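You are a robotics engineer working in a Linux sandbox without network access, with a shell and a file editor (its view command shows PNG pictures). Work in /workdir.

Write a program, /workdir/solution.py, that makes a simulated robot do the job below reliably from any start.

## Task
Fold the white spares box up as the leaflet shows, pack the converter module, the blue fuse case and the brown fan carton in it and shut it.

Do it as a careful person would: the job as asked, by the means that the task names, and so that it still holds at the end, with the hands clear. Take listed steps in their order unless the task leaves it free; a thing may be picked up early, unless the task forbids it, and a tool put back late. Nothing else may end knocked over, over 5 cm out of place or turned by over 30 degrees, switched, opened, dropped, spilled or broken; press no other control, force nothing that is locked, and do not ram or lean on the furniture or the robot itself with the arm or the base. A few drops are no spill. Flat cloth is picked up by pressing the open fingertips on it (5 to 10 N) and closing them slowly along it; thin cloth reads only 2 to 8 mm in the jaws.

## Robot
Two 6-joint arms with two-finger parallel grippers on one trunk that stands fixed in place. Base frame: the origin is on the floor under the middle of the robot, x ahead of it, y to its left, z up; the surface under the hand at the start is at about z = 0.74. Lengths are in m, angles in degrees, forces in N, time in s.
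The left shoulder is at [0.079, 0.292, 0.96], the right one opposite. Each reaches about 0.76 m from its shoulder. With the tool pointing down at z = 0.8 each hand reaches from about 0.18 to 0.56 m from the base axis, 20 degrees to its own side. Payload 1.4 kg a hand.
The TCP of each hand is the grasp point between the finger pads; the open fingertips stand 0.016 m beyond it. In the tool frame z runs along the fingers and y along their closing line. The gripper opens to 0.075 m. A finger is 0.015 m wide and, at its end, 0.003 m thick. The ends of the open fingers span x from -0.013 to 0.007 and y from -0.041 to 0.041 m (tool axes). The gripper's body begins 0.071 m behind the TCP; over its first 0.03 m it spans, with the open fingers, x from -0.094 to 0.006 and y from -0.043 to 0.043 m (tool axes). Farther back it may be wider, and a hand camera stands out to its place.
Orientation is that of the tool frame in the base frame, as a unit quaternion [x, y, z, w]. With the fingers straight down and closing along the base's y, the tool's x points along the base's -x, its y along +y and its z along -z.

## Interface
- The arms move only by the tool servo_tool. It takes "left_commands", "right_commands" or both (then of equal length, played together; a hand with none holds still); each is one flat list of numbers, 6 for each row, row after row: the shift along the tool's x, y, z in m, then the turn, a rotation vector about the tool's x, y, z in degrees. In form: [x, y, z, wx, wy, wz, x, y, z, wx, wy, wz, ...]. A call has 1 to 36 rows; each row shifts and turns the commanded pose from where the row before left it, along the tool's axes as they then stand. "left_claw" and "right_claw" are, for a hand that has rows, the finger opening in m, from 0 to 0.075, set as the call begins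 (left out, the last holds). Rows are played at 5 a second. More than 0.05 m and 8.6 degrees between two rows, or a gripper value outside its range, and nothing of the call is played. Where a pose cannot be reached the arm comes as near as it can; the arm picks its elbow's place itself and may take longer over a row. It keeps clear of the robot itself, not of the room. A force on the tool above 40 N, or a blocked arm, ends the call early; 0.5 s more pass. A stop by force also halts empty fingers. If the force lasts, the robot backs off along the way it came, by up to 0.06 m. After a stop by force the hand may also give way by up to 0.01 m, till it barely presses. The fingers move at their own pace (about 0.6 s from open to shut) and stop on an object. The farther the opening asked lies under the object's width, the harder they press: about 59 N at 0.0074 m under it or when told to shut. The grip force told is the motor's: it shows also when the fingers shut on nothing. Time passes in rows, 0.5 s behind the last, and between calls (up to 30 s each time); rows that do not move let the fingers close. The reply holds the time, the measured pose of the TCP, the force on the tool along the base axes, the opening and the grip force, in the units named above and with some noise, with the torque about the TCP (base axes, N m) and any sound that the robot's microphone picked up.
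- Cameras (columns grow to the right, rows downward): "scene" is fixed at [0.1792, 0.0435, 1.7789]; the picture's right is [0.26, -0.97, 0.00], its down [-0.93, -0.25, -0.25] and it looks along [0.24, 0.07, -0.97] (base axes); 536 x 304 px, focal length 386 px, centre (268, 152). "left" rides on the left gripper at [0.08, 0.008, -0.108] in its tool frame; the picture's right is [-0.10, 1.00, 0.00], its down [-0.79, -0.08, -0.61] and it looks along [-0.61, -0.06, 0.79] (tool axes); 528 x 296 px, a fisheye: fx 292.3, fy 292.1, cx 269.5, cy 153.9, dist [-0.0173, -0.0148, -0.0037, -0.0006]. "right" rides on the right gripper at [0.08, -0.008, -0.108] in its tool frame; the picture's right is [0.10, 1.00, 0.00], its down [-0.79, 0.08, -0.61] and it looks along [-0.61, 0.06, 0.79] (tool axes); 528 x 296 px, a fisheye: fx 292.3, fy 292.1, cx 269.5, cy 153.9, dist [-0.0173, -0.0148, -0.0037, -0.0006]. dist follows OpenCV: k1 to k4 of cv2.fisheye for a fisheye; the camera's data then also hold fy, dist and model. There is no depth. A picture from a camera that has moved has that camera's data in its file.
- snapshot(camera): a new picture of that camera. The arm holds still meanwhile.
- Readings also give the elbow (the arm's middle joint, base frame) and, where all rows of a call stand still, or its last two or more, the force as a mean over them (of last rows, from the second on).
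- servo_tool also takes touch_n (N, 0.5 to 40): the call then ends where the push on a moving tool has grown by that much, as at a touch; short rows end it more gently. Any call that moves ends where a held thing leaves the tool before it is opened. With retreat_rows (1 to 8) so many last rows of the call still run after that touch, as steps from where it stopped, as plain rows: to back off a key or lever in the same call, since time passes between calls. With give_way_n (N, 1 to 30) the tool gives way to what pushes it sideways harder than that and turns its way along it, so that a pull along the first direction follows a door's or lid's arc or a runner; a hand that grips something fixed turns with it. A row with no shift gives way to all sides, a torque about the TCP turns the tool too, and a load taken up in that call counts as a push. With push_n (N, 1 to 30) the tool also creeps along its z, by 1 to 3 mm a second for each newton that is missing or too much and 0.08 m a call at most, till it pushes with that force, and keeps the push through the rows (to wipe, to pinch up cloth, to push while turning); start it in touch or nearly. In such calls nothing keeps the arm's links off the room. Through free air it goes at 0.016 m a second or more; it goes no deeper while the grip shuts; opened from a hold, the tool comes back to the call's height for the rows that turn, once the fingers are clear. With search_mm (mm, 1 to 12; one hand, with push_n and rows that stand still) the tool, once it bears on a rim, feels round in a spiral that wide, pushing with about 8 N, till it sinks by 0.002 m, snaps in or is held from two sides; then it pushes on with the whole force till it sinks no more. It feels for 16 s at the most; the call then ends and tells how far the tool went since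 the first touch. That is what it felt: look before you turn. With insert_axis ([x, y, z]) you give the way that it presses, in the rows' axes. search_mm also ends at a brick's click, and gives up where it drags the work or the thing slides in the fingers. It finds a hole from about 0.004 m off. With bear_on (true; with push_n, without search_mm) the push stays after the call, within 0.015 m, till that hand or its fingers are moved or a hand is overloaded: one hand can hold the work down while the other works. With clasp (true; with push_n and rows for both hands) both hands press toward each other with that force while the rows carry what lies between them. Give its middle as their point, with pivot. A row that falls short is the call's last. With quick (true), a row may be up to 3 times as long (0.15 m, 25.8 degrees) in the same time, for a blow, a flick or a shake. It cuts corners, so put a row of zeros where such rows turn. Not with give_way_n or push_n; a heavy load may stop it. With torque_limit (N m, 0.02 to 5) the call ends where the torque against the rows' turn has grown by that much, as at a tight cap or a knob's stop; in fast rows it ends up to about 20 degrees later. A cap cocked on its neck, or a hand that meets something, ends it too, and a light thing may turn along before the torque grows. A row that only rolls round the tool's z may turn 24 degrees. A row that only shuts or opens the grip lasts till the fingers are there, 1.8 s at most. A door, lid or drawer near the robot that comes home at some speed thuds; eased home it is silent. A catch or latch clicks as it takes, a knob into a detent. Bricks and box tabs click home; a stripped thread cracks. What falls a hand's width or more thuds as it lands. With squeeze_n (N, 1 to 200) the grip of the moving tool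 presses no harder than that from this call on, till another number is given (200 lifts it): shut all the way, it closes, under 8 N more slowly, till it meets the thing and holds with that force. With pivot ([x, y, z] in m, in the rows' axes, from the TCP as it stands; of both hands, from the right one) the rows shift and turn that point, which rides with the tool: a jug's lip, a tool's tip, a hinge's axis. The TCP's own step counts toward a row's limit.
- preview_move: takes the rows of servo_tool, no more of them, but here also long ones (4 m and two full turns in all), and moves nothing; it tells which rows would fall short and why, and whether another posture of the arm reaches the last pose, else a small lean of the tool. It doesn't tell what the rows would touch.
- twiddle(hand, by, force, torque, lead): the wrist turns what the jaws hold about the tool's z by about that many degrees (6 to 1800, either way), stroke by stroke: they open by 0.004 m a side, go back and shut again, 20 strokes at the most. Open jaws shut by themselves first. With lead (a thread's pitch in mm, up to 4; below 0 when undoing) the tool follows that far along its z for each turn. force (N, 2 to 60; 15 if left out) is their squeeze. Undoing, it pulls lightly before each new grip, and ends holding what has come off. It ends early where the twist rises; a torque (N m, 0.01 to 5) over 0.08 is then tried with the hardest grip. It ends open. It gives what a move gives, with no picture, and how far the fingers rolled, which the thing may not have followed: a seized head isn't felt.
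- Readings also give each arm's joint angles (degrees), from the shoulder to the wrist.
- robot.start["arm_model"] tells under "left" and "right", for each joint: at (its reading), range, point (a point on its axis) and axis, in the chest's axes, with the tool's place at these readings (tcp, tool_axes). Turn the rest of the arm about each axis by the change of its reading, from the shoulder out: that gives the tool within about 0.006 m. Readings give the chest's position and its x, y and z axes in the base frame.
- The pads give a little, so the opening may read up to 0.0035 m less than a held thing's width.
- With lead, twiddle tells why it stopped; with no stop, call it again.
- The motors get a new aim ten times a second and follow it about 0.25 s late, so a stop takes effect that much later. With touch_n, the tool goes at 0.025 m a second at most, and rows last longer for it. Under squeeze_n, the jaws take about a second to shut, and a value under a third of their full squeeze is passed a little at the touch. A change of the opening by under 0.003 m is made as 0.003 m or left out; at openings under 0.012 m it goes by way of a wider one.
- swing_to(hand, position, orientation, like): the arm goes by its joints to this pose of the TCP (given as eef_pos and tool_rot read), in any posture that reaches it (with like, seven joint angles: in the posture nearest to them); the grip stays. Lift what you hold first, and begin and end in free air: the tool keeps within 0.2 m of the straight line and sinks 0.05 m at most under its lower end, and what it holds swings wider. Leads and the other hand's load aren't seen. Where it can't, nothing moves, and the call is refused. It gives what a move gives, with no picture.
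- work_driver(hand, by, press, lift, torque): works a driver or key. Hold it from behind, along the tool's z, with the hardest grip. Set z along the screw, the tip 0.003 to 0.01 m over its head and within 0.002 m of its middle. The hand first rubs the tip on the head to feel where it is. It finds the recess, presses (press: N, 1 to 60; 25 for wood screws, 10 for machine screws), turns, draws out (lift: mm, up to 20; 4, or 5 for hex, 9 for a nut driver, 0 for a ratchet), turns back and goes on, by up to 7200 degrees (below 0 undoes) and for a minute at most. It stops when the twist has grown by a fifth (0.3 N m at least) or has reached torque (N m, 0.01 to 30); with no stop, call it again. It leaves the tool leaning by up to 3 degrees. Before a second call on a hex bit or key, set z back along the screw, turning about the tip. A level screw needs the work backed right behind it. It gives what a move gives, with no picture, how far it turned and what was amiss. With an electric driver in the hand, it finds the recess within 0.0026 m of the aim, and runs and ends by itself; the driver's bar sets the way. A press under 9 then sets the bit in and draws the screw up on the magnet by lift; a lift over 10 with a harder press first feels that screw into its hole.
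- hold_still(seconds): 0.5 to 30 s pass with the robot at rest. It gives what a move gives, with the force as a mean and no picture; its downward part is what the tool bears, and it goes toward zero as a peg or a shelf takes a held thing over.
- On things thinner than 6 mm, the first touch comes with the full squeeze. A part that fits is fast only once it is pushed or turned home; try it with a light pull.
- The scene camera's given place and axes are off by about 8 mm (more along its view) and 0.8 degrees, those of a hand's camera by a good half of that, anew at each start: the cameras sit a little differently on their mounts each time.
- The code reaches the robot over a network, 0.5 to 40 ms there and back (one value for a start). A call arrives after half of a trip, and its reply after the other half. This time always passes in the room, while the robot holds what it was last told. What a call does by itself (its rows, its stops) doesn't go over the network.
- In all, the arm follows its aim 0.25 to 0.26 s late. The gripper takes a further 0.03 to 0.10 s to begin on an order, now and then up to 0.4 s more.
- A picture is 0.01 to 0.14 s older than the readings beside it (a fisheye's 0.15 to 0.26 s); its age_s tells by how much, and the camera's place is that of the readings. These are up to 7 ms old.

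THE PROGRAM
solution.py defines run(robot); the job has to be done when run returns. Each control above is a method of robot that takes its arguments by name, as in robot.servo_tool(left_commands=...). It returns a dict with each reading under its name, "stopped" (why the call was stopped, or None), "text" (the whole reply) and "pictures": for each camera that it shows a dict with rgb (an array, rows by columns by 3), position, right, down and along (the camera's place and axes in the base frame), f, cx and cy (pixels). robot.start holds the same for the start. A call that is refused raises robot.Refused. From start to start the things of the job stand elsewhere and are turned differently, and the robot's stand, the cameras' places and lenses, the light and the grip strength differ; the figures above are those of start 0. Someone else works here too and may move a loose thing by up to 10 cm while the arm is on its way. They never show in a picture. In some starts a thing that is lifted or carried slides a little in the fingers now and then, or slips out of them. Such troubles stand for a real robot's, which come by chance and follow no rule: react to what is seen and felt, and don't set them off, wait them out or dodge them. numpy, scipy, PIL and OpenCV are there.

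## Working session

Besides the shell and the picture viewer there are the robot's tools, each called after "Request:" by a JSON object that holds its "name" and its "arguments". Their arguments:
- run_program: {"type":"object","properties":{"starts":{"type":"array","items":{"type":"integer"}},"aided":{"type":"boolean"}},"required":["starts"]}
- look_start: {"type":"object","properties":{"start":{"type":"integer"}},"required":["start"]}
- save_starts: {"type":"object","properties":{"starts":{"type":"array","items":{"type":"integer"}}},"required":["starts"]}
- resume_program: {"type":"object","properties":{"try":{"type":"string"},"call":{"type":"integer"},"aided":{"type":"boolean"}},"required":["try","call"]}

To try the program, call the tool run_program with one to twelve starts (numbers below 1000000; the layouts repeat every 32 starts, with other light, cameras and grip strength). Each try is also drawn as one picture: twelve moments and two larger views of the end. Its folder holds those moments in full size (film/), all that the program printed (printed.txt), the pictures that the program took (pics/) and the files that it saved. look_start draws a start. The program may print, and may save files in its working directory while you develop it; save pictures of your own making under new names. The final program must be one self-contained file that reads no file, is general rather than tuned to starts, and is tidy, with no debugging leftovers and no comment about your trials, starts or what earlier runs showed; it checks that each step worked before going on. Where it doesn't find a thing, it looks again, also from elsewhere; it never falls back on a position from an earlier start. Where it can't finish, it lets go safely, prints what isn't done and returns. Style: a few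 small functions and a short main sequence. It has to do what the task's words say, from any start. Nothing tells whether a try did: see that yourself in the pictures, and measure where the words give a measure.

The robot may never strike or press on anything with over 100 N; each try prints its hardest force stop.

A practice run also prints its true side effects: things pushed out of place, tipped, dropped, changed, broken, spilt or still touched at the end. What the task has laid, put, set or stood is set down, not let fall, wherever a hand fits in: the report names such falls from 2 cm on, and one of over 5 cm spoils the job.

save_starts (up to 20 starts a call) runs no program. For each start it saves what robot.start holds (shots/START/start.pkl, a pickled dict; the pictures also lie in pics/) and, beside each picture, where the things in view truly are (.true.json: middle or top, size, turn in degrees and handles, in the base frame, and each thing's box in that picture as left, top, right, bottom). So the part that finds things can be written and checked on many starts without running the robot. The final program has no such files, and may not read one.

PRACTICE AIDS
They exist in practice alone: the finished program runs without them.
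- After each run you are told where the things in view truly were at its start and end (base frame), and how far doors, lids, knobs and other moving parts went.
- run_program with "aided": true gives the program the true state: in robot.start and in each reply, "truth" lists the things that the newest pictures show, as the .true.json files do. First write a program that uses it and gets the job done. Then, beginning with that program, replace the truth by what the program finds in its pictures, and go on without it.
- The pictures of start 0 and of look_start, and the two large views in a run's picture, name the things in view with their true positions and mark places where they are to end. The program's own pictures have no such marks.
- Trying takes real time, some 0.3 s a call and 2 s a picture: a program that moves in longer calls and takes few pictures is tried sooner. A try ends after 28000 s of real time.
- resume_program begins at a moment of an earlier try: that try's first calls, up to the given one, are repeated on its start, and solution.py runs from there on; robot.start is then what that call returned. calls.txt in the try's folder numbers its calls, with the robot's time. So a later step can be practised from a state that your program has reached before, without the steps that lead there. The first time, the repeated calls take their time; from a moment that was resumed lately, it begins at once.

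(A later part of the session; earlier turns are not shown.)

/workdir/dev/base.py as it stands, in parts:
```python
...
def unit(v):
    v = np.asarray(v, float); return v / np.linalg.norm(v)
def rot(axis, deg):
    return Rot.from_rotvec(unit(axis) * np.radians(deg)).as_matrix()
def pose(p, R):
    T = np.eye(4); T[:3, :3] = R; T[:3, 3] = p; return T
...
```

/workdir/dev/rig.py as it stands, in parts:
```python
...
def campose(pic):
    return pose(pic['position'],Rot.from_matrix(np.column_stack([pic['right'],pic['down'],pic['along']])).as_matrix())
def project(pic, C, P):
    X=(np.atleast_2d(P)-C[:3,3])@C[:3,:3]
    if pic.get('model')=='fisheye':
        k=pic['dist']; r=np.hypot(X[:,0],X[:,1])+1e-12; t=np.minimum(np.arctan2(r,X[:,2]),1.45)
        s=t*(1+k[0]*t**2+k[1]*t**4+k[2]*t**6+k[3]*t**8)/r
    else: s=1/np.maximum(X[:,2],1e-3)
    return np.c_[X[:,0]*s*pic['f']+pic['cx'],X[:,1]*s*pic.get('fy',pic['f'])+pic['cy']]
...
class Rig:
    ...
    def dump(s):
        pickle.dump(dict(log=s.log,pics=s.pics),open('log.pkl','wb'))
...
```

Request:
{"name": "run_program", "arguments": {"starts": [0], "aided": true}}

```text
start 0: the program ran to its end; ended at 83 s after 62 calls; force stops 0; side effects: none; picture: runs/005_start0/film.png
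truly, at the start (base frame, m): white spares box middle [0.415, 0.133, 0.741], turned -5.0 degrees; converter module middle [0.571, -0.081, 0.749], turned -130.0 degrees; white spares box inside top [0.415, 0.135, 0.743], turned -5.0 degrees; blue fuse case middle [0.406, -0.308, 0.749], turned -120.0 degrees; brown fan carton middle [0.434, -0.145, 0.749], turned 18.0 degrees; white spares box left side middle [0.287, 0.144, 0.741], turned to 0.0 degrees (shut 90.0, open 0.0); white spares box back wall middle [0.424, 0.241, 0.741], turned to -0.0 degrees (shut 90.0, open 0.0); white spares box left back ear middle [0.297, 0.251, 0.741], turned to 0.0 degrees (shut 90.0, open 0.0); white spares box front wall middle [0.406, 0.025, 0.741], turned to -0.0 degrees (shut 90.0, open 0.0); white spares box left front ear middle [0.278, 0.037, 0.741], turned to -0.0 degrees (shut 90.0, open 0.0); white spares box wall top middle [0.403, -0.005, 0.741], turned to -0.0 degrees (shut 90.0, open 0.0); white spares box right side middle [0.543, 0.122, 0.741], turned to 0.0 degrees (shut 90.0, open 0.0); white spares box lid middle [0.433, 0.344, 0.741], turned to 0.0 degrees (shut 90.0, open 0.0); white spares box left lid wing middle [0.317, 0.357, 0.741], turned to 0.0 degrees (shut 90.0, open 0.0); white spares box right back ear middle [0.552, 0.229, 0.741], turned to 0.0 degrees (shut 90.0, open 0.0); white spares box inner wall middle [0.4, -0.034, 0.741], turned to -0.0 degrees (shut 90.0, open 0.0)
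truly, at the end (base frame, m): white spares box middle [0.415, 0.133, 0.741], turned -5.0 degrees; converter module middle [0.571, -0.081, 0.749], turned -130.0 degrees; white spares box inside top [0.415, 0.135, 0.743], turned -5.0 degrees; blue fuse case middle [0.406, -0.308, 0.749], turned -120.0 degrees; brown fan carton middle [0.434, -0.145, 0.749], turned 18.0 degrees; white spares box back wall middle [0.424, 0.241, 0.741], turned to 0.0 degrees (shut 90.0, open 0.0); white spares box left side middle [0.287, 0.144, 0.742], turned to 0.0 degrees (shut 90.0, open 0.0); white spares box front wall middle [0.406, 0.025, 0.742], turned to 0.0 degrees (shut 90.0, open 0.0); white spares box wall top middle [0.403, -0.005, 0.742], turned to -0.0 degrees (shut 90.0, open 0.0); white spares box right side middle [0.543, 0.122, 0.742], turned to 0.0 degrees (shut 90.0, open 0.0); white spares box left back ear middle [0.297, 0.251, 0.742], turned to 0.0 degrees (shut 90.0, open 0.0); white spares box left front ear middle [0.278, 0.037, 0.742], turned to 0.0 degrees (shut 90.0, open 0.0); white spares box inner wall middle [0.4, -0.034, 0.742], turned to -0.0 degrees (shut 90.0, open 0.0); white spares box right back ear middle [0.552, 0.229, 0.742], turned to 0.0 degrees (shut 90.0, open 0.0); white spares box right front ear middle [0.533, 0.015, 0.742], turned to 0.0 degrees (shut 90.0, open 0.0); white spares box lid middle [0.433, 0.344, 0.742], turned to -0.0 degrees (shut 90.0, open 0.0)
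truly, parts that move: white spares box left side turns from 90 (shut) to 0 (open) degrees: 0 at the start, 0 to 0 on the way, 0 at the end; white spares box back wall turns from 90 (shut) to 0 (open) degrees: -0 at the start, -0 to -0 on the way, 0 at the end; white spares box left back ear turns from 90 (shut) to 0 (open) degrees: 0 at the start, 0 to 0 on the way, 0 at the end; white spares box front wall turns from 90 (shut) to 0 (open) degrees: -0 at the start, -0 to -0 on the way, 0 at the end; white spares box left front ear turns from 90 (shut) to 0 (open) degrees: -0 at the start, -0 to -0 on the way, 0 at the end; white spares box wall top turns from 90 (shut) to 0 (open) degrees: -0 at the start, -0 to -0 on the way, -0 at the end; white spares box right side turns from 90 (shut) to 0 (open) degrees: 0 at the start, 0 to 0 on the way, 0 at the end; white spares box lid turns from 90 (shut) to 0 (open) degrees: 0 at the start, 0 to 0 on the way, -0 at the end
a2.1 F[ 0.   0.5 -0.5] g74.9  | 
[30] r | r p[358.2  -0.6 901.7] e[-1.8 -0.6  1.7] a0.3 F[0.5 0.6 1. ] g74.9  | 
[32] r | r p[359.8  -2.7 876.7] e[-0.2 -2.7 -3.3] a0.7 F[-2.4 -2.1 -0.5] g74.9  | 
[34] r | r p[361.9  -1.4 878.8] e[ 1.9 -1.4 -1.2] a0.5 F[3.8 3.8 1. ] g74.9  | 
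[36] r | r p[418.6 117.5 851.7] e[-1.4 -2.5  1.7] a0.6 F[-1.5 -1.3 -0.3] g74.9  | 
[38] r | r p[419.8 119.  874.5] e[-0.2 -1.  -5.5] a1.0 F[2.6 1.  0.6] g74.9  | 
[41] both | l p[357.9  73.1 808.1] e[-2.1 -6.9  8.1] a7.2 F[-1.5  0.3  0.8] g74.9 | r p[360.3 -33.5 900.7] e[ 0.3 -3.5  0.7] a0.8 F[-0.4 -0.5  0.3] g74.9  | 
[43] both | l p[357.3  91.4 802.8] e[-2.7 -8.6  2.8] a6.6 F[ 1.4 -0.1 -0.1] g74.9 | r p[360.2 -33.  900.8] e[ 0.2 -3.   0.8] a0.6 F[-0.9 -0.3  0.4] g74.9  | 
[45] both | l p[359.3  92.9 803.3] e[-0.7 -7.1  3.3] a6.6 F[ 1.4  0.2 -0.8] g74.9 | r p[ 449.1 -100.4  900.4] e[-0.9 -0.4  0.4] a0.6 F[-1.  -0.4 -0.7] g74.9  | 
[49] down | l p[400.9 119.6 779.5] e[  0.9 -10.4   4.5] a7.0 F[-0.4  0.3  0.7] g0.0  | 
[50] down | l p[401.  118.5 775. ] e[  1.  -11.5   5. ] a7.0 F[0.2 0.1 1.1] g0.0  | 
[51] down | l p[401.3 118.6 769.1] e[  1.3 -11.4   4.1] a7.0 F[-0.1  0.4  0.8] g0.0  | 
[52] down | l p[400.2 117.5 764.1] e[  0.2 -12.5   4.1] a7.0 F[-1.   0.8  0.5] g0.0  | 
[53] down | l p[400.5 116.7 759.2] e[  0.5 -13.3   4.2] a7.0 F[-0.6  0.6  1. ] g0.0  | 
[54] down | l p[400.4 116.5 758.4] e[  0.4 -13.5   8.4] a7.0 F[-1.2  1.3  2.8] g0.0  | 
[55] down | l p[400.3 116.4 758. ] e[  0.3 -13.6  13. ] a7.0 F[-0.4  1.5  4.6] g0.0  | 
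[56] down | l p[400.5 116.3 757.2] e[  0.5 -13.7  17.2] a7.0 F[-1.6  2.1  7.7] g0.0  | 
[57] stay | l p[400.5 116.3 757.2] e[  0.5 -13.7  17.2] a7.0 F[-1.9  2.1  7. ] g0.0  | 
[59] up | l p[396.4 121.6 799. ] e[-3.6 -8.4 -1. ] a6.8 F[-0.3 -0.2 -0.7] g0.0  | 
STOP stopped in row 3 (left hand): the force on the tool changed by as much as was asked; the commanded pose now lies on the row's line, as far along as the tool got
[60] touch | l p[401.2 117.4 759. ] e[0. 0. 0.] a0.0 F[ 0.1 -0.4 -0.4] g0.0  | 
clock: 80.7
left_eef_pos: [0.4012, 0.1174, 0.759]
left_tool_rot: [0.0, 0.998, -0.061, 0.005]
left_force: [0.1, -0.4, -0.4]
left_ft_torque: [0.03, 0.04, 0.0]
left_finger_gap: 0.0
left_grasp_force: 40.0
left_joint angles: [22.9, 45.3, 0.0, 94.3, 37.2, 83.8, 23.1]
left_elbow: [0.251, 0.219, 1.146]
righ
[61] stay | l p[399.8 117.3 759. ] e[-1.4 -0.1  0. ] a0.4 F[0.2 0.2 0.3] g0.0  | 
[62] up | l p[396.9 130.6 795.5] e[-3.1  0.6 -4.5] a1.2 F[ 0.3 -0.2 -1. ] g0.0  |
```

```bash
cd /workdir; cut -c1-200 runs/005_start0/printed.txt | head -20; ls runs/005_start0/pics/*.png | xargs -n1 basename | tr '\n' ' '; cat > dev/mont.py <<'E'
import sys,cv2,numpy as np,glob,os
def mont(files,out,cols=3,sc=1.0):
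    ims=[]
    for f in files:
        im=cv2.imread(f) if isinstance(f,str) else f
        im=cv2.resize(im,(int(536*sc),int(304*sc)),interpolation=cv2.INTER_AREA if im.shape[1]>536*sc else cv2.INTER_CUBIC)
        if isinstance(f,str): cv2.putText(im,os.path.basename(f)[:-4],(5,16),0,0.5,(0,0,255),1)
        ims.append(im)
    while len(ims)%cols: ims.append(np.zeros_like(ims[0]))
    cv2.imwrite(out,np.vstack([np.hstack(ims[i:i+cols]) for i in range(0,len(ims),cols)]))
if __name__=='__main__':
    mont(sys.argv[4:],sys.argv[1],int(sys.argv[2]),float(sys.argv[3]))
E
python3 dev/mont.py v/m.png 3 1 $(ls runs/005_start0/pics/*.png | tail -n +4 | head -12);  python3 dev/mont.py v/m2.png 3 1 $(ls runs/005_start0/pics/*.png | tail -n +16)
```

```text
[1] away | l p[ 250.8  498.1 1001.3] e[ 0.8 -1.9  1.3] a0.2 F[-1.6 -1.5 -3. ] g74.9 | r p[ 250.  -500.8 1000.7] e[ 0.  -0.8  0.7] a0.3 F[-0.6  1.1 -1. ] g74.9  | 
[3] l | l p[299.7 200.1 998.6] e[-0.3  0.1 -1.4] a0.3 F[-3.9  0.5 -1.8] g74.9  | 
[5] l | l p[340.  299.2 922.3] e[ 0.  -0.8  2.3] a0.3 F[ 0.1 -0.4  0. ] g74.9  | 
[7] l | l p[357.6  50.7 901.5] e[-2.4  0.7  1.5] a0.4 F[-2.1  1.2  0.2] g74.9  | 
[9] l | l p[448.1 126.6 861.3] e[-1.9 -3.4  1.3] a0.3 F[-2.8  0.3  0. ] g74.9  | 
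[11] l | l p[448.7 148.8 877.9] e[-1.3 -1.2 -2.1] a0.8 F[ 1.2 -0.7  0.6] g74.9  | 
[13] l | l p[448.5 151.3 877.2] e[-1.5  1.3 -2.8] a0.8 F[-2.2 -0.3 -0.1] g74.9  | 
[15] l | l p[448.6 149.8 877.3] e[-1.4 -0.2 -2.7] a0.7 F[ 1.8 -0.5 -0.3] g74.9  | 
[17] l | l p[449.7 150.4 879.6] e[-0.3  0.4 -0.4] a7.3 F[-2.   1.5  0.2] g74.9  | 
[19] l | l p[417.1 146.8 848. ] e[-2.9 -3.2 -2. ] a6.7 F[ 2.7 -1.1 -0.6] g74.9  | 
[21] l | l p[547.8 262.  968.2] e[ -2.2  12.  -11.8] a6.8 F[-2.   0.6 -0.6] g74.9  | 
[23] l | l p[568.5  92.7 988.2] e[-1.5 12.7  8.2] a7.2 F[-0.9  0.4  0.4] g74.9  | 
[26] r | r p[ 300.6  -99.2 1001. ] e[0.6 0.8 1. ] a0.3 F[-2.3 -1.5 -2.4] g74.9  | 
[28] r | r p[303.6  54.3 951.5] e[3.6 4.3 1.5] a2.1 F[ 0.   0.5 -0.5] g74.9  | 
[30] r | r p[358.2  -0.6 901.7] e[-1.8 -0.6  1.7] a0.3 F[0.5 0.6 1. ] g74.9  | 
[32] r | r p[359.8  -2.7 876.7] e[-0.2 -2.7 -3.3] a0.7 F[-2.4 -2.1 -0.5] g74.9  | 
[34] r | r p[361.9  -1.4 878.8] e[ 1.9 -1.4 -1.2] a0.5 F[3.8 3.8 1. ] g74.9  | 
[36] r | r p[418.6 117.5 851.7] e[-1.4 -2.5  1.7] a0.6 F[-1.5 -1.3 -0.3] g74.9  | 
[38] r | r p[419.8 119.  874.5] e[-0.2 -1.  -5.5] a1.0 F[2.6 1.  0.6] g74.9  | 
[41] both | l p[357.9  73.1 808.1] e[-2.1 -6.9  8.1] a7.2 F[-1.5  0.3  0.8] g74.9 | r p[360.3 -33.5 900.7] e[ 0.3 -3.5  0.7] a0.8 F[-0.4 -0.5  0.3] g74.9  | 
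000_left.png 000_right.png 000_scene.png 002_scene.png 004_left.png 006_left.png 009_left.png 011_left.png 013_left.png 016_left.png 018_left.png 021_left.png 023_left.png 025_left.png 028_left.png 032_right.png 034_right.png 036_right.png 039_right.png 041_right.png 043_right.png 046_right.png 050_right.png 052_right.png 054_right.png 057_left.png 068_left.png 
```

View /workdir/v/m.png

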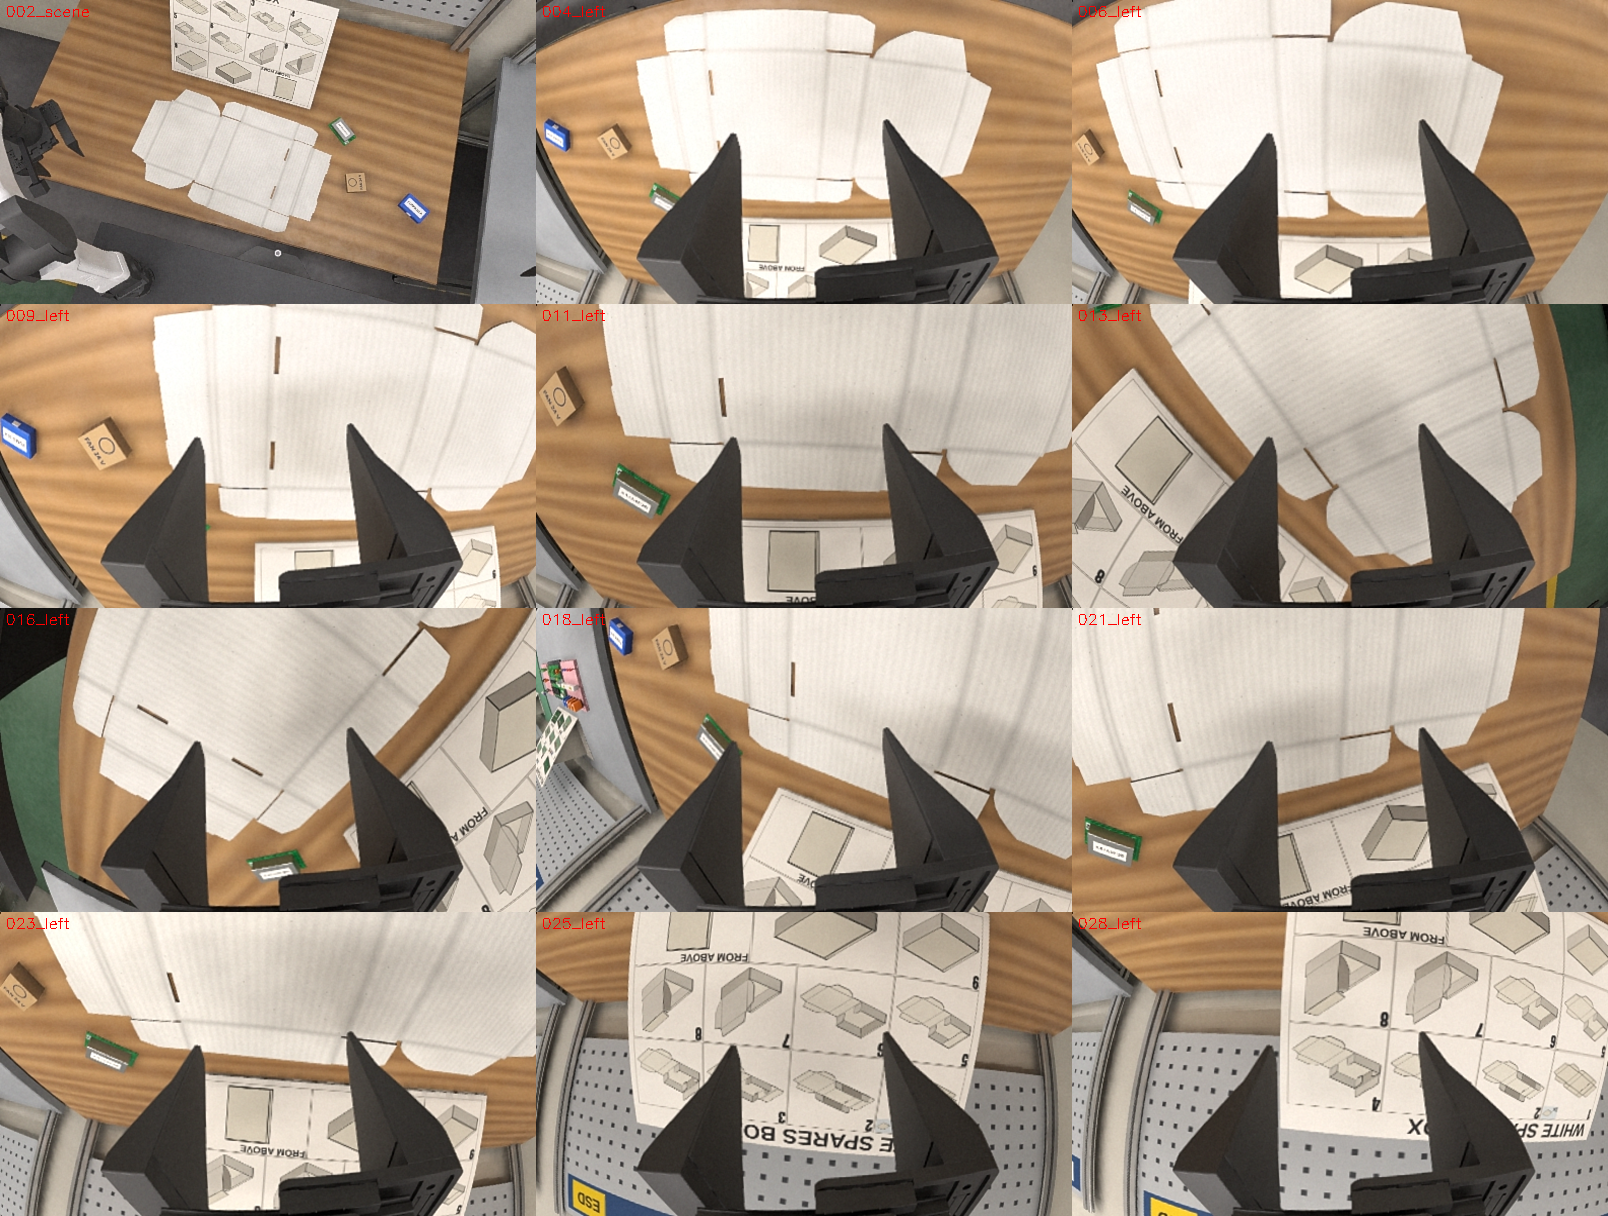

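View /workdir/v/m2.png

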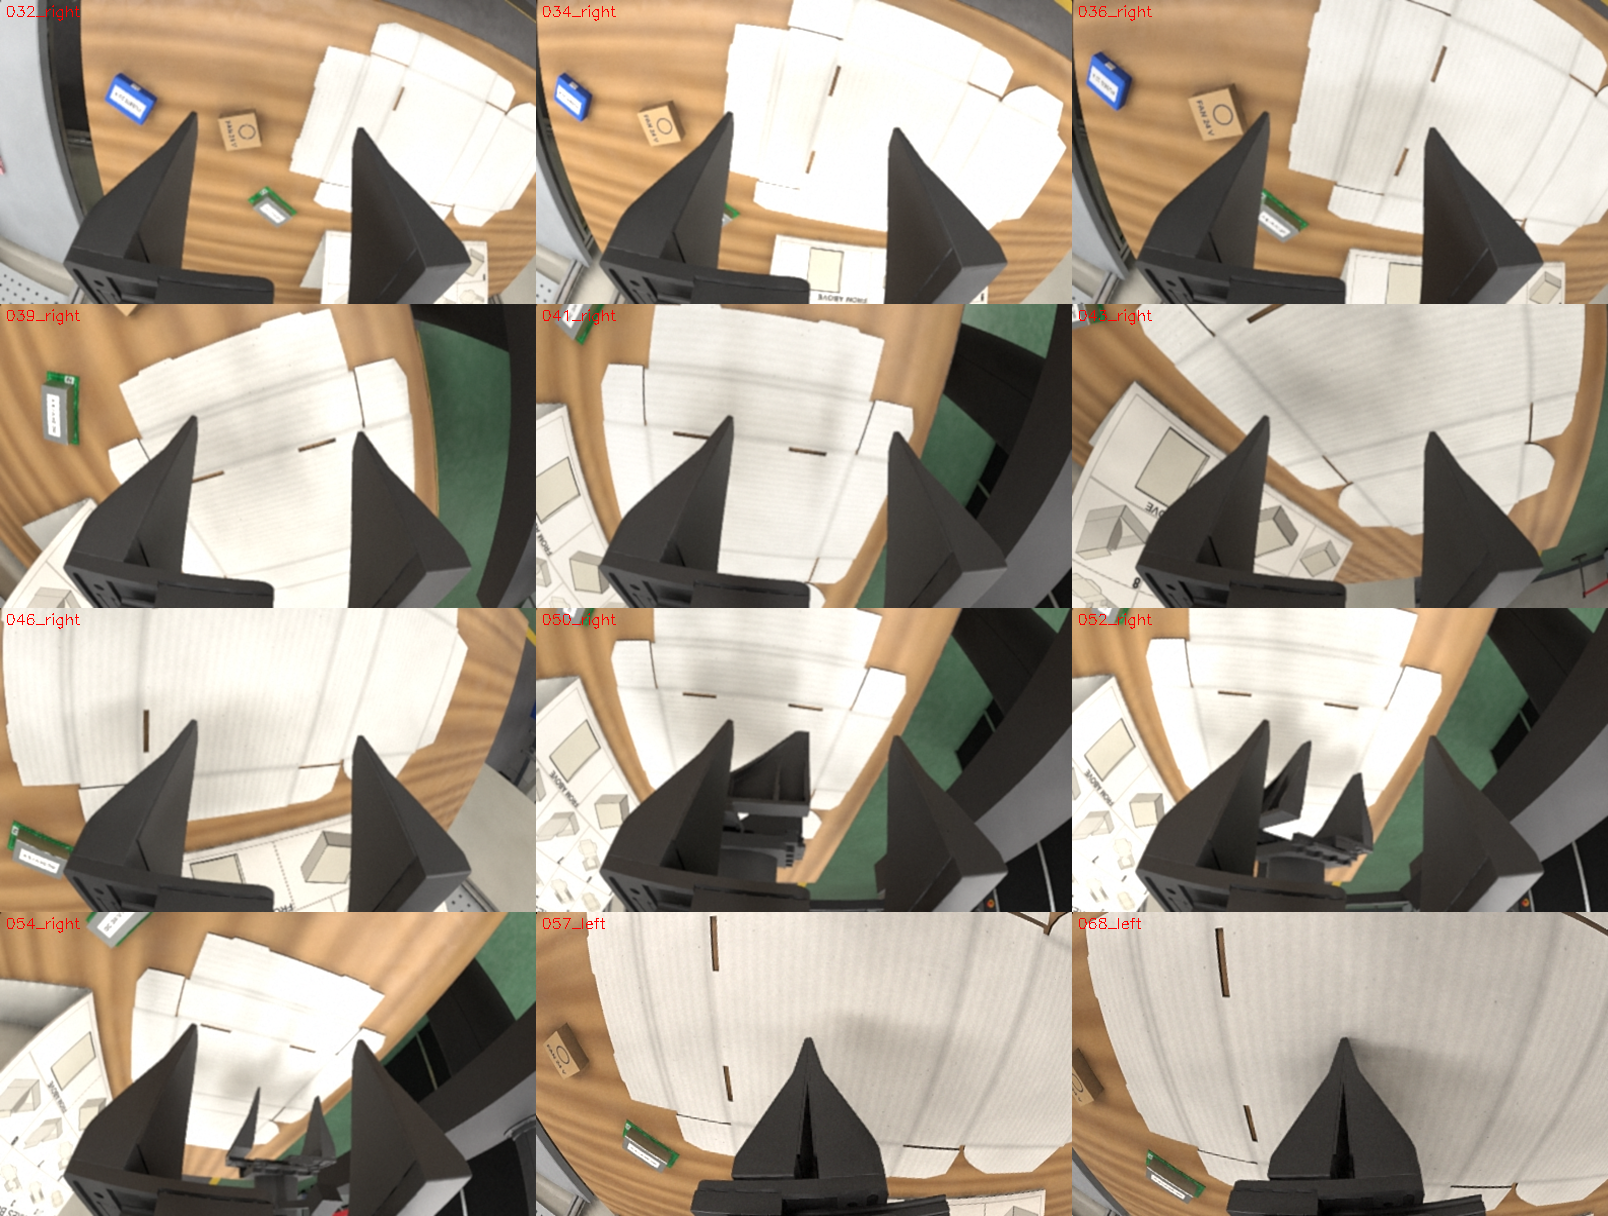

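```bash
cd /workdir; cat runs/005_start0/calls.txt | head -24 | tr '\n' ';'; python3 -c "
import sys; sys.path.insert(0,'dev')
from rig import *
L=pickle.load(open('runs/005_start0/log.pkl','rb'))
keys=set(L['log'][1][1])
for n,r,c in L['log']:
    ex={k:v for k,v in r.items() if k not in keys and k not in ('arm_model','taken') and 'mean' not in k}
    if ex or n in(15,17,19): print(n,ex, r.get('left_joint angles'),r.get('left_tool_rot'))
"

```

```text
1 3.5 s servo_tool;2 3.6 s snapshot;3 6.5 s servo_tool;4 6.5 s snapshot;5 8.2 s servo_tool;6 8.3 s snapshot;7 10.8 s servo_tool;8 10.8 s snapshot;9 12.5 s servo_tool;10 12.6 s snapshot;11 15.1 s servo_tool;12 15.1 s snapshot;13 19.4 s servo_tool;14 19.4 s snapshot;15 22.2 s servo_tool;16 22.2 s snapshot;17 24.6 s servo_tool;18 24.6 s snapshot;19 26.5 s servo_tool;20 26.5 s snapshot;21 28.6 s servo_tool;22 28.7 s snapshot;23 30.6 s servo_tool;24 30.6 s snapshot;15 {} [8.9, 40.2, 0.0, 78.8, 56.6, 60.7, 9.8] [0.003, 0.967, -0.255, -0.004]
17 {'left hand out of reach, approached as far as the arm can': 'row 9 (row 9: joint 4 at its end (1 is at the shoulder); short by 0.002 m and 7.0 degrees)'} [26.3, 57.1, 0.0, 45.9, 86.8, 110.6, 28.3] [-0.001, 0.98, 0.197, 0.007]
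19 {} [22.2, 18.5, 0.0, 115.6, 20.6, 93.5, 22.8] [-0.012, 0.975, -0.057, 0.214]
60 {'stopped in row 3 (left hand)': "the force on the tool changed by as much as was asked; the commanded pose now lies on the row's line, as far along as the tool got"} [22.9, 45.3, 0.0, 94.3, 37.2, 83.8, 23.1] [0.0, 0.998, -0.061, 0.005]
```

```bash
cd /workdir; cat > dev/ortho.py <<'E'
from rig import *
def ortho(pic,C,B,z,xr=(-0.18,0.18),yr=(-0.22,0.36),s=2500):
    ys=np.arange(yr[0],yr[1],1/s); xs=np.arange(xr[0],xr[1],1/s)
    Y,X=np.meshgrid(ys,xs)
    P=np.c_[X.ravel(),Y.ravel(),np.full(X.size,z)]@B[:3,:3].T+B[:3,3]
    uv=project(pic,C,P).astype(np.float32)
    return cv2.remap(pic['rgb'][:,:,::-1],uv[:,0].reshape(X.shape),uv[:,1].reshape(X.shape),cv2.INTER_CUBIC)
E
python3 -c "
import sys; sys.path.insert(0,'dev')
from ortho import *
L=pickle.load(open('runs/005_start0/log.pkl','rb'))
B=pose([0.415,0.133,0.74],rot([0,0,1],-4.85))
p=L['pics'][1]
im=ortho(p,campose(p),B,0.003)
for y in [-141.3,-134.5,-81.5,81.5,134.7,287.5]: cv2.line(im,(int((y+220)*2.5),0),(int((y+220)*2.5),900),(255,0,0),1)
for x in [-101.5,101.5,-155,155]: cv2.line(im,(0,int((x+180)*2.5)),(1500,int((x+180)*2.5)),(255,0,0),1)
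cv2.imwrite('v/o.png',im)
"

```

```text
(no output)
```

View /workdir/v/o.png

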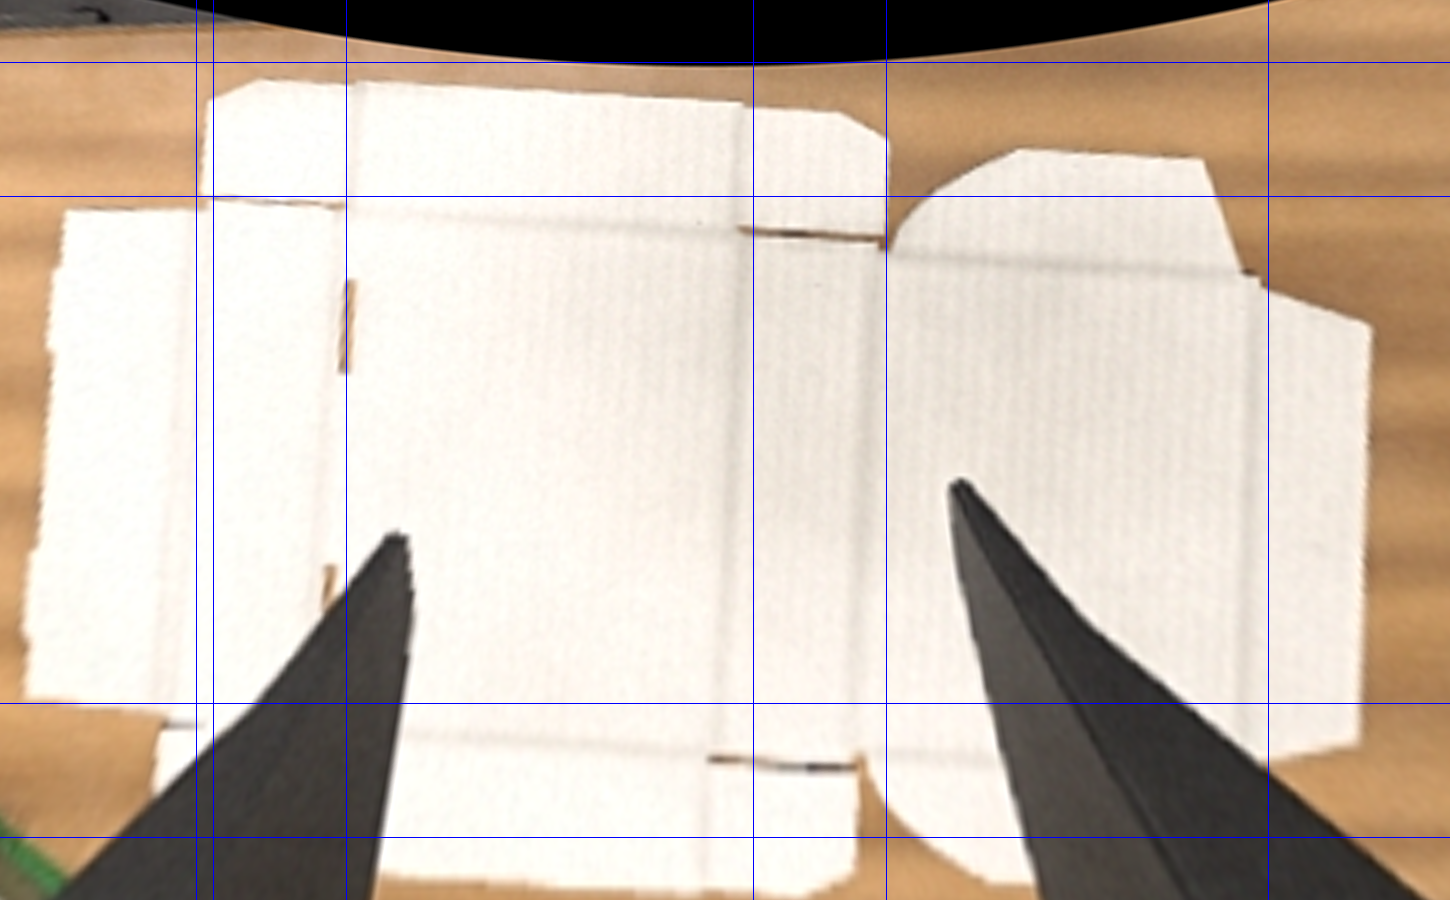

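```bash
cd /workdir; cat > dev/bundle.py <<'E'
from ortho import *
from scipy.optimize import least_squares
from scipy.ndimage import map_coordinates, gaussian_filter
L=pickle.load(open('runs/005_start0/log.pkl','rb'))
B=pose([0.415,0.133,0.74],rot([0,0,1],-4.85))
p=L['pics'][1]
C=campose(p)
def o2uv(px):
    px=np.array(px,float); P=np.c_[px[:,1]/2500-0.18,px[:,0]/2500-0.22,np.full(len(px),0.003)]@B[:3,:3].T+B[:3,3]
    return project(p,C,P)
uv=o2uv([(338,207),(310,728),(748,232),(720,755),(876,254),(853,752),(1257,273),(1240,745)])
M=np.array([(-101.5,-81.5),(101.5,-81.5),(-101.5,81.5),(101.5,81.5),(-97,134.7),(97,134.7),(-97,287.5),(91,287.5)])/1000
M=np.c_[M,np.full(len(M),0.003)]@B[:3,:3].T+B[:3,3]
def D(x): return pose(x[:3],Rot.from_rotvec(x[3:]).as_matrix())
r=least_squares(lambda x:(project(p,C@D(x),M)-uv).ravel(),np.zeros(6)); print(r.x,r.fun)
im=ortho(p,C@D(r.x),B,0.003)
for y in range(-200,360,20): cv2.line(im,(int((y+220)*2.5),0),(int((y+220)*2.5),900),(255,0,0) if y%100 else (0,0,255),1)
for x in range(-160,170,20): cv2.line(im,(0,int((x+180)*2.5)),(1500,int((x+180)*2.5)),(255,0,0) if x%100 else (0,0,255),1)
cv2.imwrite('v/o.png',im)
E
PYTHONPATH=dev python3 dev/bundle.py
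```

```text
Traceback (most recent call last):
  File "/workdir/dev/bundle.py", line 1, in <module>
    from ortho import *
  File "/workdir/dev/ortho.py", line 1, in <module>
    from rig import *
  File "/workdir/dev/rig.py", line 1, in <module>
    from base import *
  File "/workdir/dev/base.py", line 2, in <module>
    import numpy as np, cv2
ModuleNotFoundError: No module named 'cv2'
```

View /workdir/v/o.png

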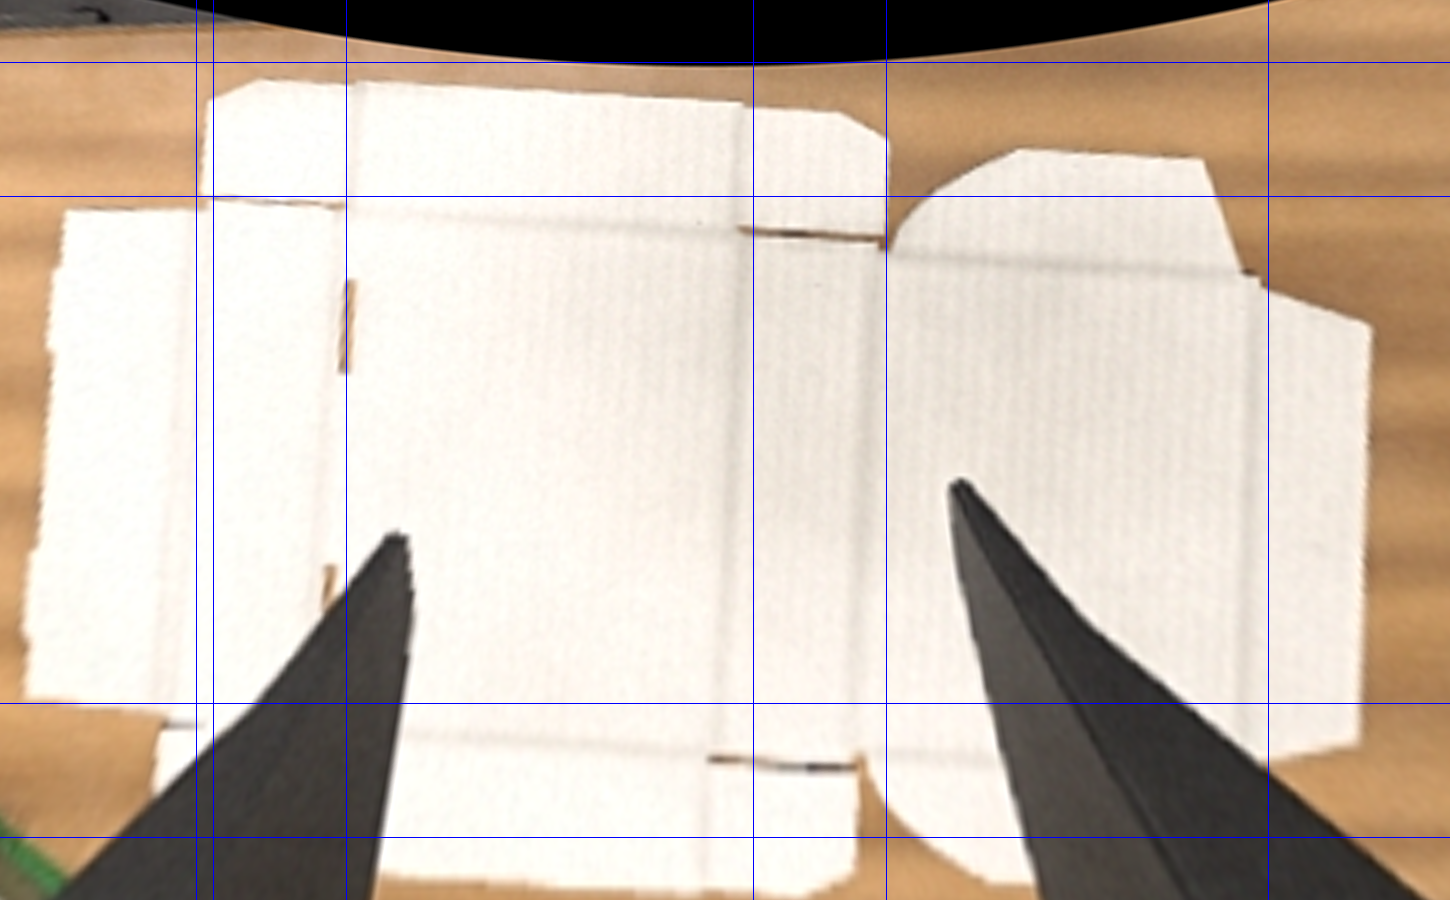

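```bash
cd /workdir; echo $PYTHONPATH; python3 dev/bundle.py
```

```text
[-0.0047  0.0006 -0.0047  0.0301  0.0372 -0.0412] [ 0.7022  0.9826 -0.9096  0.3498 -0.5142  0.2286 -0.2607 -0.6261  0.7007 -0.7456  0.357  -0.9333  0.198  -0.2727 -0.291   1.0947]
```

View /workdir/v/o.png

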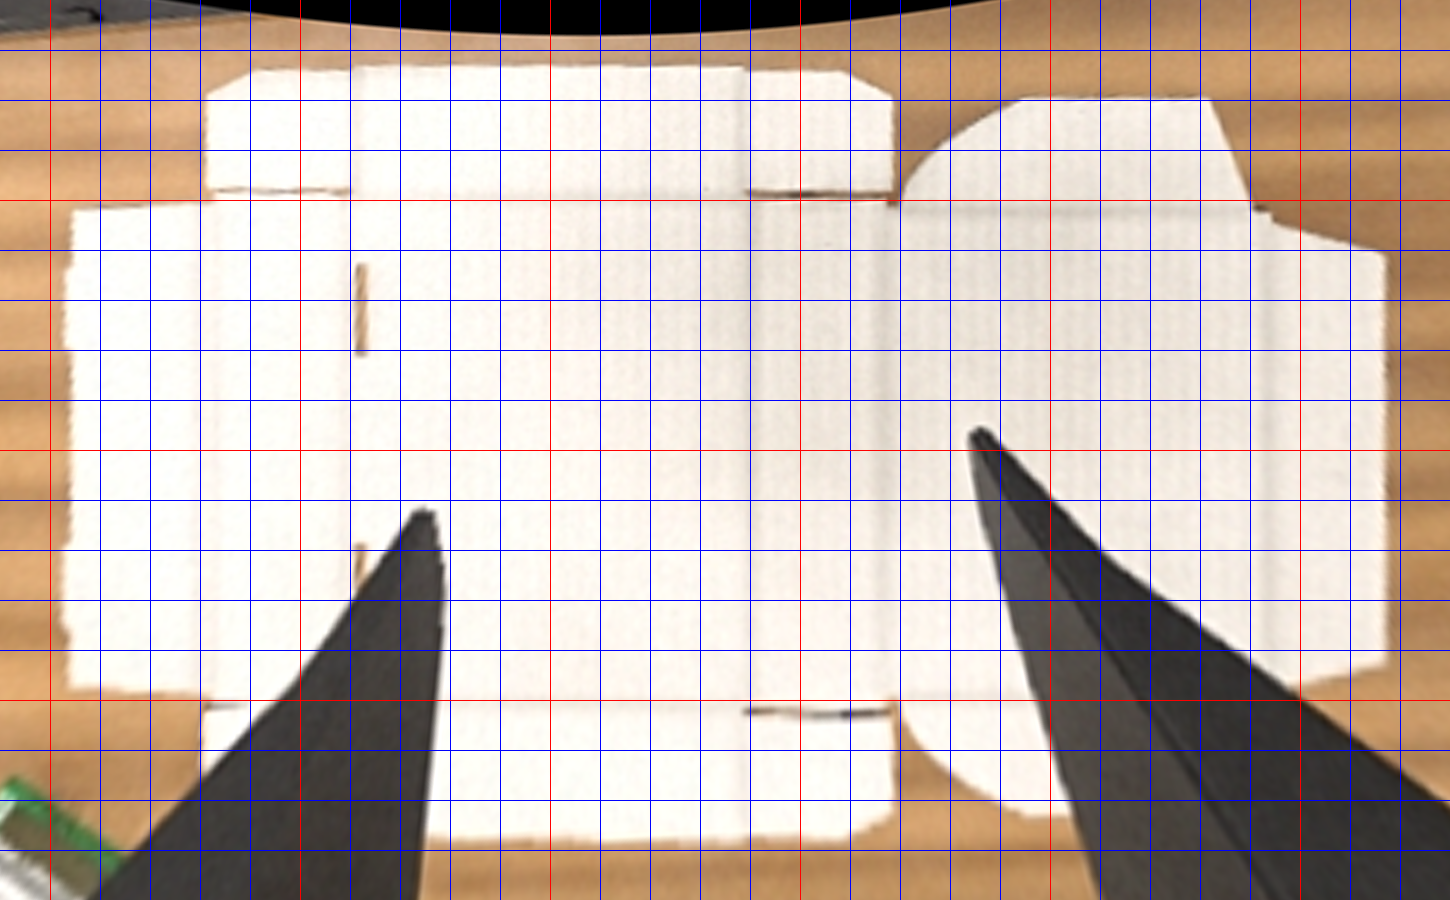

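```bash
cd /workdir; cat > dev/bundle.py <<'E'
from ortho import *
from scipy.optimize import least_squares
from scipy.ndimage import map_coordinates, gaussian_filter
L=pickle.load(open('runs/005_start0/log.pkl','rb'))
B=pose([0.415,0.133,0.74],rot([0,0,1],-4.85))
# half outline segments, white on the left of a->b
seg=np.array([[(0,-191.5),(33,-191.5)],[(41,-194),(69,-194)],[(77,-191.5),(93,-191.5)],[(95.7,-189),(99,-143)],[(107,-138),(141,-138)],[(144,-136),(152,-122)],[(153,-117),(153,-82)],[(155,-75),(155,75)],
 [(153,82),(153,115)],[(152,120),(143,135)],[(140,137),(108,137)],[(108,145),(119,155)],[(121,157),(130,169)],[(132,173),(141,187)],[(143,193),(143,261)],[(140,265),(101,280.5)],[(91.5,291),(82.7,331)],[(79,334),(0,334)],
 [(72,-78),(40,-78)],[(40,-73.5),(72,-73.5)],[(99.5,84),(99.5,131)],[(104,131),(104,84)]],float)/1000
seg=seg[:20]
crease=np.array([[(-90,81.5),(90,81.5)],[(-90,134.7),(90,134.7)],[(-85,287.5),(85,287.5)],[(101.5,-70),(101.5,70)],[(-101.5,-70),(-101.5,70)],[(-30,-81.5),(30,-81.5)],[(97,150),(97,275)],[(-97,150),(-97,275)]])/1000
S=[]
for i,(a,b) in enumerate(seg):
    n=max(3,int(np.linalg.norm(b-a)/0.004)); d=unit(b-a)
    for t in np.linspace(0,1,n):
        p=a+(b-a)*t
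        for m in (1,-1): S.append((i,t,p[0]*m,p[1],d[1]*m,-d[0]))
S=np.array(S); SI=S[:,0].astype(int)
def W(P): return np.c_[P,np.full(len(P),0.003)]@B[:3,:3].T+B[:3,3]
def D(x): return pose(x[:3],Rot.from_rotvec(x[3:]).as_matrix())
def pts(g): return S[:,2:4]+S[:,4:6]*(g[SI,0]*(1-S[:,1])+g[SI,1]*S[:,1])[:,None]
def meas(p,C,g,R):
    P=pts(g); u=project(p,C,W(P)); t=project(p,C,W(P+0.001*np.c_[-S[:,5],S[:,4]]))-u; o=project(p,C,W(P+0.001*S[:,4:6]))-u
    n=np.c_[t[:,1],-t[:,0]]; n/=np.linalg.norm(n,axis=1,keepdims=True)+1e-12; n*=np.sign((n*o).sum(1))[:,None]
    k=np.arange(-R-3,R+3.01,0.5); U=u[:,None]+n[:,None]*k[None,:,None]
    im=p['rgb'].astype(float); f=lambda c:map_coordinates(im[:,:,c],[U[...,1],U[...,0]],order=1,cval=np.nan)
    b=f(2); r=f(0)
    gr=b[:,4:-8]-b[:,8:-4]; gr=np.nan_to_num(gr)
    sc=gr*np.exp(-0.5*(k[6:-6]/R/1.2)**2)
    j=np.clip(sc.argmax(1),1,gr.shape[1]-2); I=np.arange(len(j))
    a0,a1,a2=gr[I,j-1],gr[I,j],gr[I,j+1]; off=k[6+j]+0.5*np.clip(0.5*(a0-a2)/(a0-2*a1+a2-1e-9),-1,1)
    ok=(a1>35)&(b[I,j+1]>140)&(r[I,j+10]>b[I,j+10]*1.25)&(r[I,j+10]>85)
    return ok,u+n*off[:,None],n
pics=[p for p in L['pics'] if p['tag'] in('cal','shut','touch','clear')]
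g=np.zeros((len(seg),2)); X=np.zeros((len(pics),6))
for i,p in enumerate(pics):
    if p['cam']=='left': X[i]=[-0.0047,0.0006,-0.0047,0.0301,0.0372,-0.0412]
    for R in (25,18,12,8,5,3):
        if p['cam']=='scene' and R>8: continue
        ok,m,n=meas(p,campose(p)@D(X[i]),g,R)
        X[i]=least_squares(lambda x:np.r_[((project(p,campose(p)@D(x),W(pts(g)[ok]))-m[ok])*n[ok]).sum(1),x[:3]*R*30,x[3:]*R*5],X[i],loss='cauchy',f_scale=R/4).x
for it in range(3):
    ms=[meas(p,campose(p)@D(x),g,2.5) for p,x in zip(pics,X)]
    def res(v):
        g=v[:len(seg)*2].reshape(-1,2); P=W(pts(g)); o=[g[7]*1e5,g.ravel()*100]; bias=v[-1]
        for p,x,(ok,m,n) in zip(pics,v[len(seg)*2:-1].reshape(-1,6),ms):
            o.append(((project(p,campose(p)@D(x),P[ok])-m[ok])*n[ok]).sum(1)+bias); o.append(x[:3]*100)
        return np.concatenate(o)
    r=least_squares(res,np.r_[g.ravel(),X.ravel(),0],loss='soft_l1',f_scale=0.4,x_scale='jac',max_nfev=12); g=r.x[:len(seg)*2].reshape(-1,2); X=r.x[len(seg)*2:-1].reshape(-1,6)
    print(np.median(np.abs(r.fun)),r.x[-1])
for (a,b),gg in zip(seg,g):
    d=unit(b-a); n=np.array([d[1],-d[0]]); print(np.round((a+n*gg[0])*1000,1),np.round((b+n*gg[1])*1000,1))
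ims=[]
for p,x,(ok,m,n) in zip(pics,X,ms):
    C=campose(p)@D(x); e=((project(p,C,W(pts(g)[ok]))-m[ok])*n[ok]).sum(1)
    if p['cam']=='scene': print('scene',x); continue
    E=C@inv(campose(p)); Tt=E@p['T']
    print(p['cam'][0],p['n'],ok.sum(),'%.2f'%np.median(np.abs(e)),'q',np.round(p['q']),'dtcp',np.round((Tt[:3,3]-p['T'][:3,3])*1000,1),'rot',np.round(np.degrees(Rot.from_matrix(E[:3,:3]).as_rotvec()),1))
    p['C']=C; ims.append(ortho(p,C,B,0.003).astype(float))
pickle.dump([p for p in pics if 'C' in p],open('v/cal.pkl','wb'))
A=np.array(ims); w=((A.max(3)>95)&(A.min(3)>20))[...,None]+1e-6
im=((A*w).sum(0)/w.sum(0)).astype(np.uint8)
for a,b in crease: cv2.line(im,(int((a[1]+.22)*2500),int((a[0]+.18)*2500)),(int((a[1]*.7+b[1]*.3+.22)*2500),int((a[0]*.7+b[0]*.3+.18)*2500)),(0,0,255),1)
cv2.imwrite('v/o.png',im)
E
time python3 dev/bundle.py
```

```text
0.08709046310347925 0.07417614963647859
0.08776181793404472 0.08407275428617775
0.08751808820460918 0.08519311604864341
[   0.  -193.3] [  33.  -193.3]
[  41.  -196.2] [  69.  -196.3]
[  77.  -193.4] [  93.  -193.3]
[  96.3 -189. ] [  98.8 -143. ]
[ 107.  -138.9] [ 141.  -138.9]
[ 144.2 -136.1] [ 151.5 -121.7]
[ 153. -117.] [152.9 -82. ]
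[155. -75.] [155.  75.]
[153.1  82. ] [153.3 115. ]
[152.4 120.2] [144.5 135.9]
[140.  138.7] [108.  138.7]
[108.4 144.5] [119.9 154. ]
[121.9 156.3] [130.6 168.5]
[133.  172.4] [140.6 187.2]
[142.6 193. ] [142.7 261. ]
[140.3 265.8] [101.3 281.2]
[ 92.4 291.2] [ 81.9 330.8]
[ 79.  334.2] [  0.  334.2]
[ 72.  -77.9] [ 40.  -77.9]
[ 40.  -73.3] [ 72.  -73.3]
scene [ 0.0161 -0.0007 -0.0004  0.0123 -0.002   0.0006]
l 4 318 0.10 q [19.  6. 94. 80. 90. 20.] dtcp [-5.3  5.2  4.6] rot [-0.3  2.3  3.2]
l 6 269 0.09 q [  0.  12. 104.  64.  90.   0.] dtcp [-5.   1.7  4.9] rot [-1.2  2.   3.1]
l 8 218 0.13 q [36. 35. 76. 68. 90. 36.] dtcp [-2.5  9.9  2.5] rot [0.7 2.2 3.3]
l 10 154 0.09 q [22. 48. 64. 68. 90. 22.] dtcp [-3.2  6.3  4. ] rot [-0.   2.4  3.1]
l 12 181 0.09 q [15. 38. 78. 65. 90. 75.] dtcp [-1.6  3.5  3.4] rot [-0.1  2.2  3.1]
l 14 186 0.10 q [ 24.  44.  67.  70.  90. -35.] dtcp [-3.2 11.5  3.1] rot [0.3 2.7 3.6]
l 16 131 0.10 q [ 9. 40. 79. 57. 61. 10.] dtcp [-3.6  6.8  5. ] rot [-0.5  3.8  2.5]
l 18 162 0.08 q [ 26.  57.  46.  87. 111.  28.] dtcp [-2.4  6.2  2.8] rot [-0.1  1.2  3.3]
l 20 164 0.10 q [ 22.  18. 116.  21.  94.  23.] dtcp [-5.9  7.6 -2. ] rot [-0.9  3.   2.3]
r 27 262 0.09 q [35. 17. 80. 83. 90. 35.] dtcp [  9.6 -14.3  -8.2] rot [-1.5  4.6  3.1]
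r 29 282 0.11 q [51. 43. 53. 83. 90. 51.] dtcp [ 15.3 -19.7 -10.9] rot [-3.4  4.1  3.3]
r 31 196 0.09 q [41. 44. 62. 74. 90. 41.] dtcp [ 11.  -16.9  -8.1] rot [-2.5  4.7  3.5]
r 33 148 0.12 q [ 46.  48.  60.  72.  90. -13.] dtcp [ 11.9 -12.5  -8.9] rot [-3.2  4.5  3.3]
r 35 196 0.10 q [ 49.  45.  65.  70.  90. -41.] dtcp [  9.2 -10.8 -10.5] rot [-3.9  4.3  2.7]
r 37 207 0.10 q [49. 56. 52. 48. 90. -1.] dtcp [ 14.4 -15.6 -16. ] rot [-4.9  3.4  3.6]
r 39 179 0.11 q [40. 61. 43. 57. 68. 44.] dtcp [  7.8 -15.9 -17.6] rot [-3.   3.3  3.6]
l 48 158 0.08 q [22. 40. 93. 44. 84. 23.] dtcp [-3.8  9.5  4. ] rot [0.1 2.8 3.3]
l 58 123 0.10 q [23. 46. 94. 37. 84. 23.] dtcp [-3.7 10.2  4.9] rot [0.2 2.8 3.3]
real	0m12.799s
user	0m16.240s
sys	0m1.603s
```

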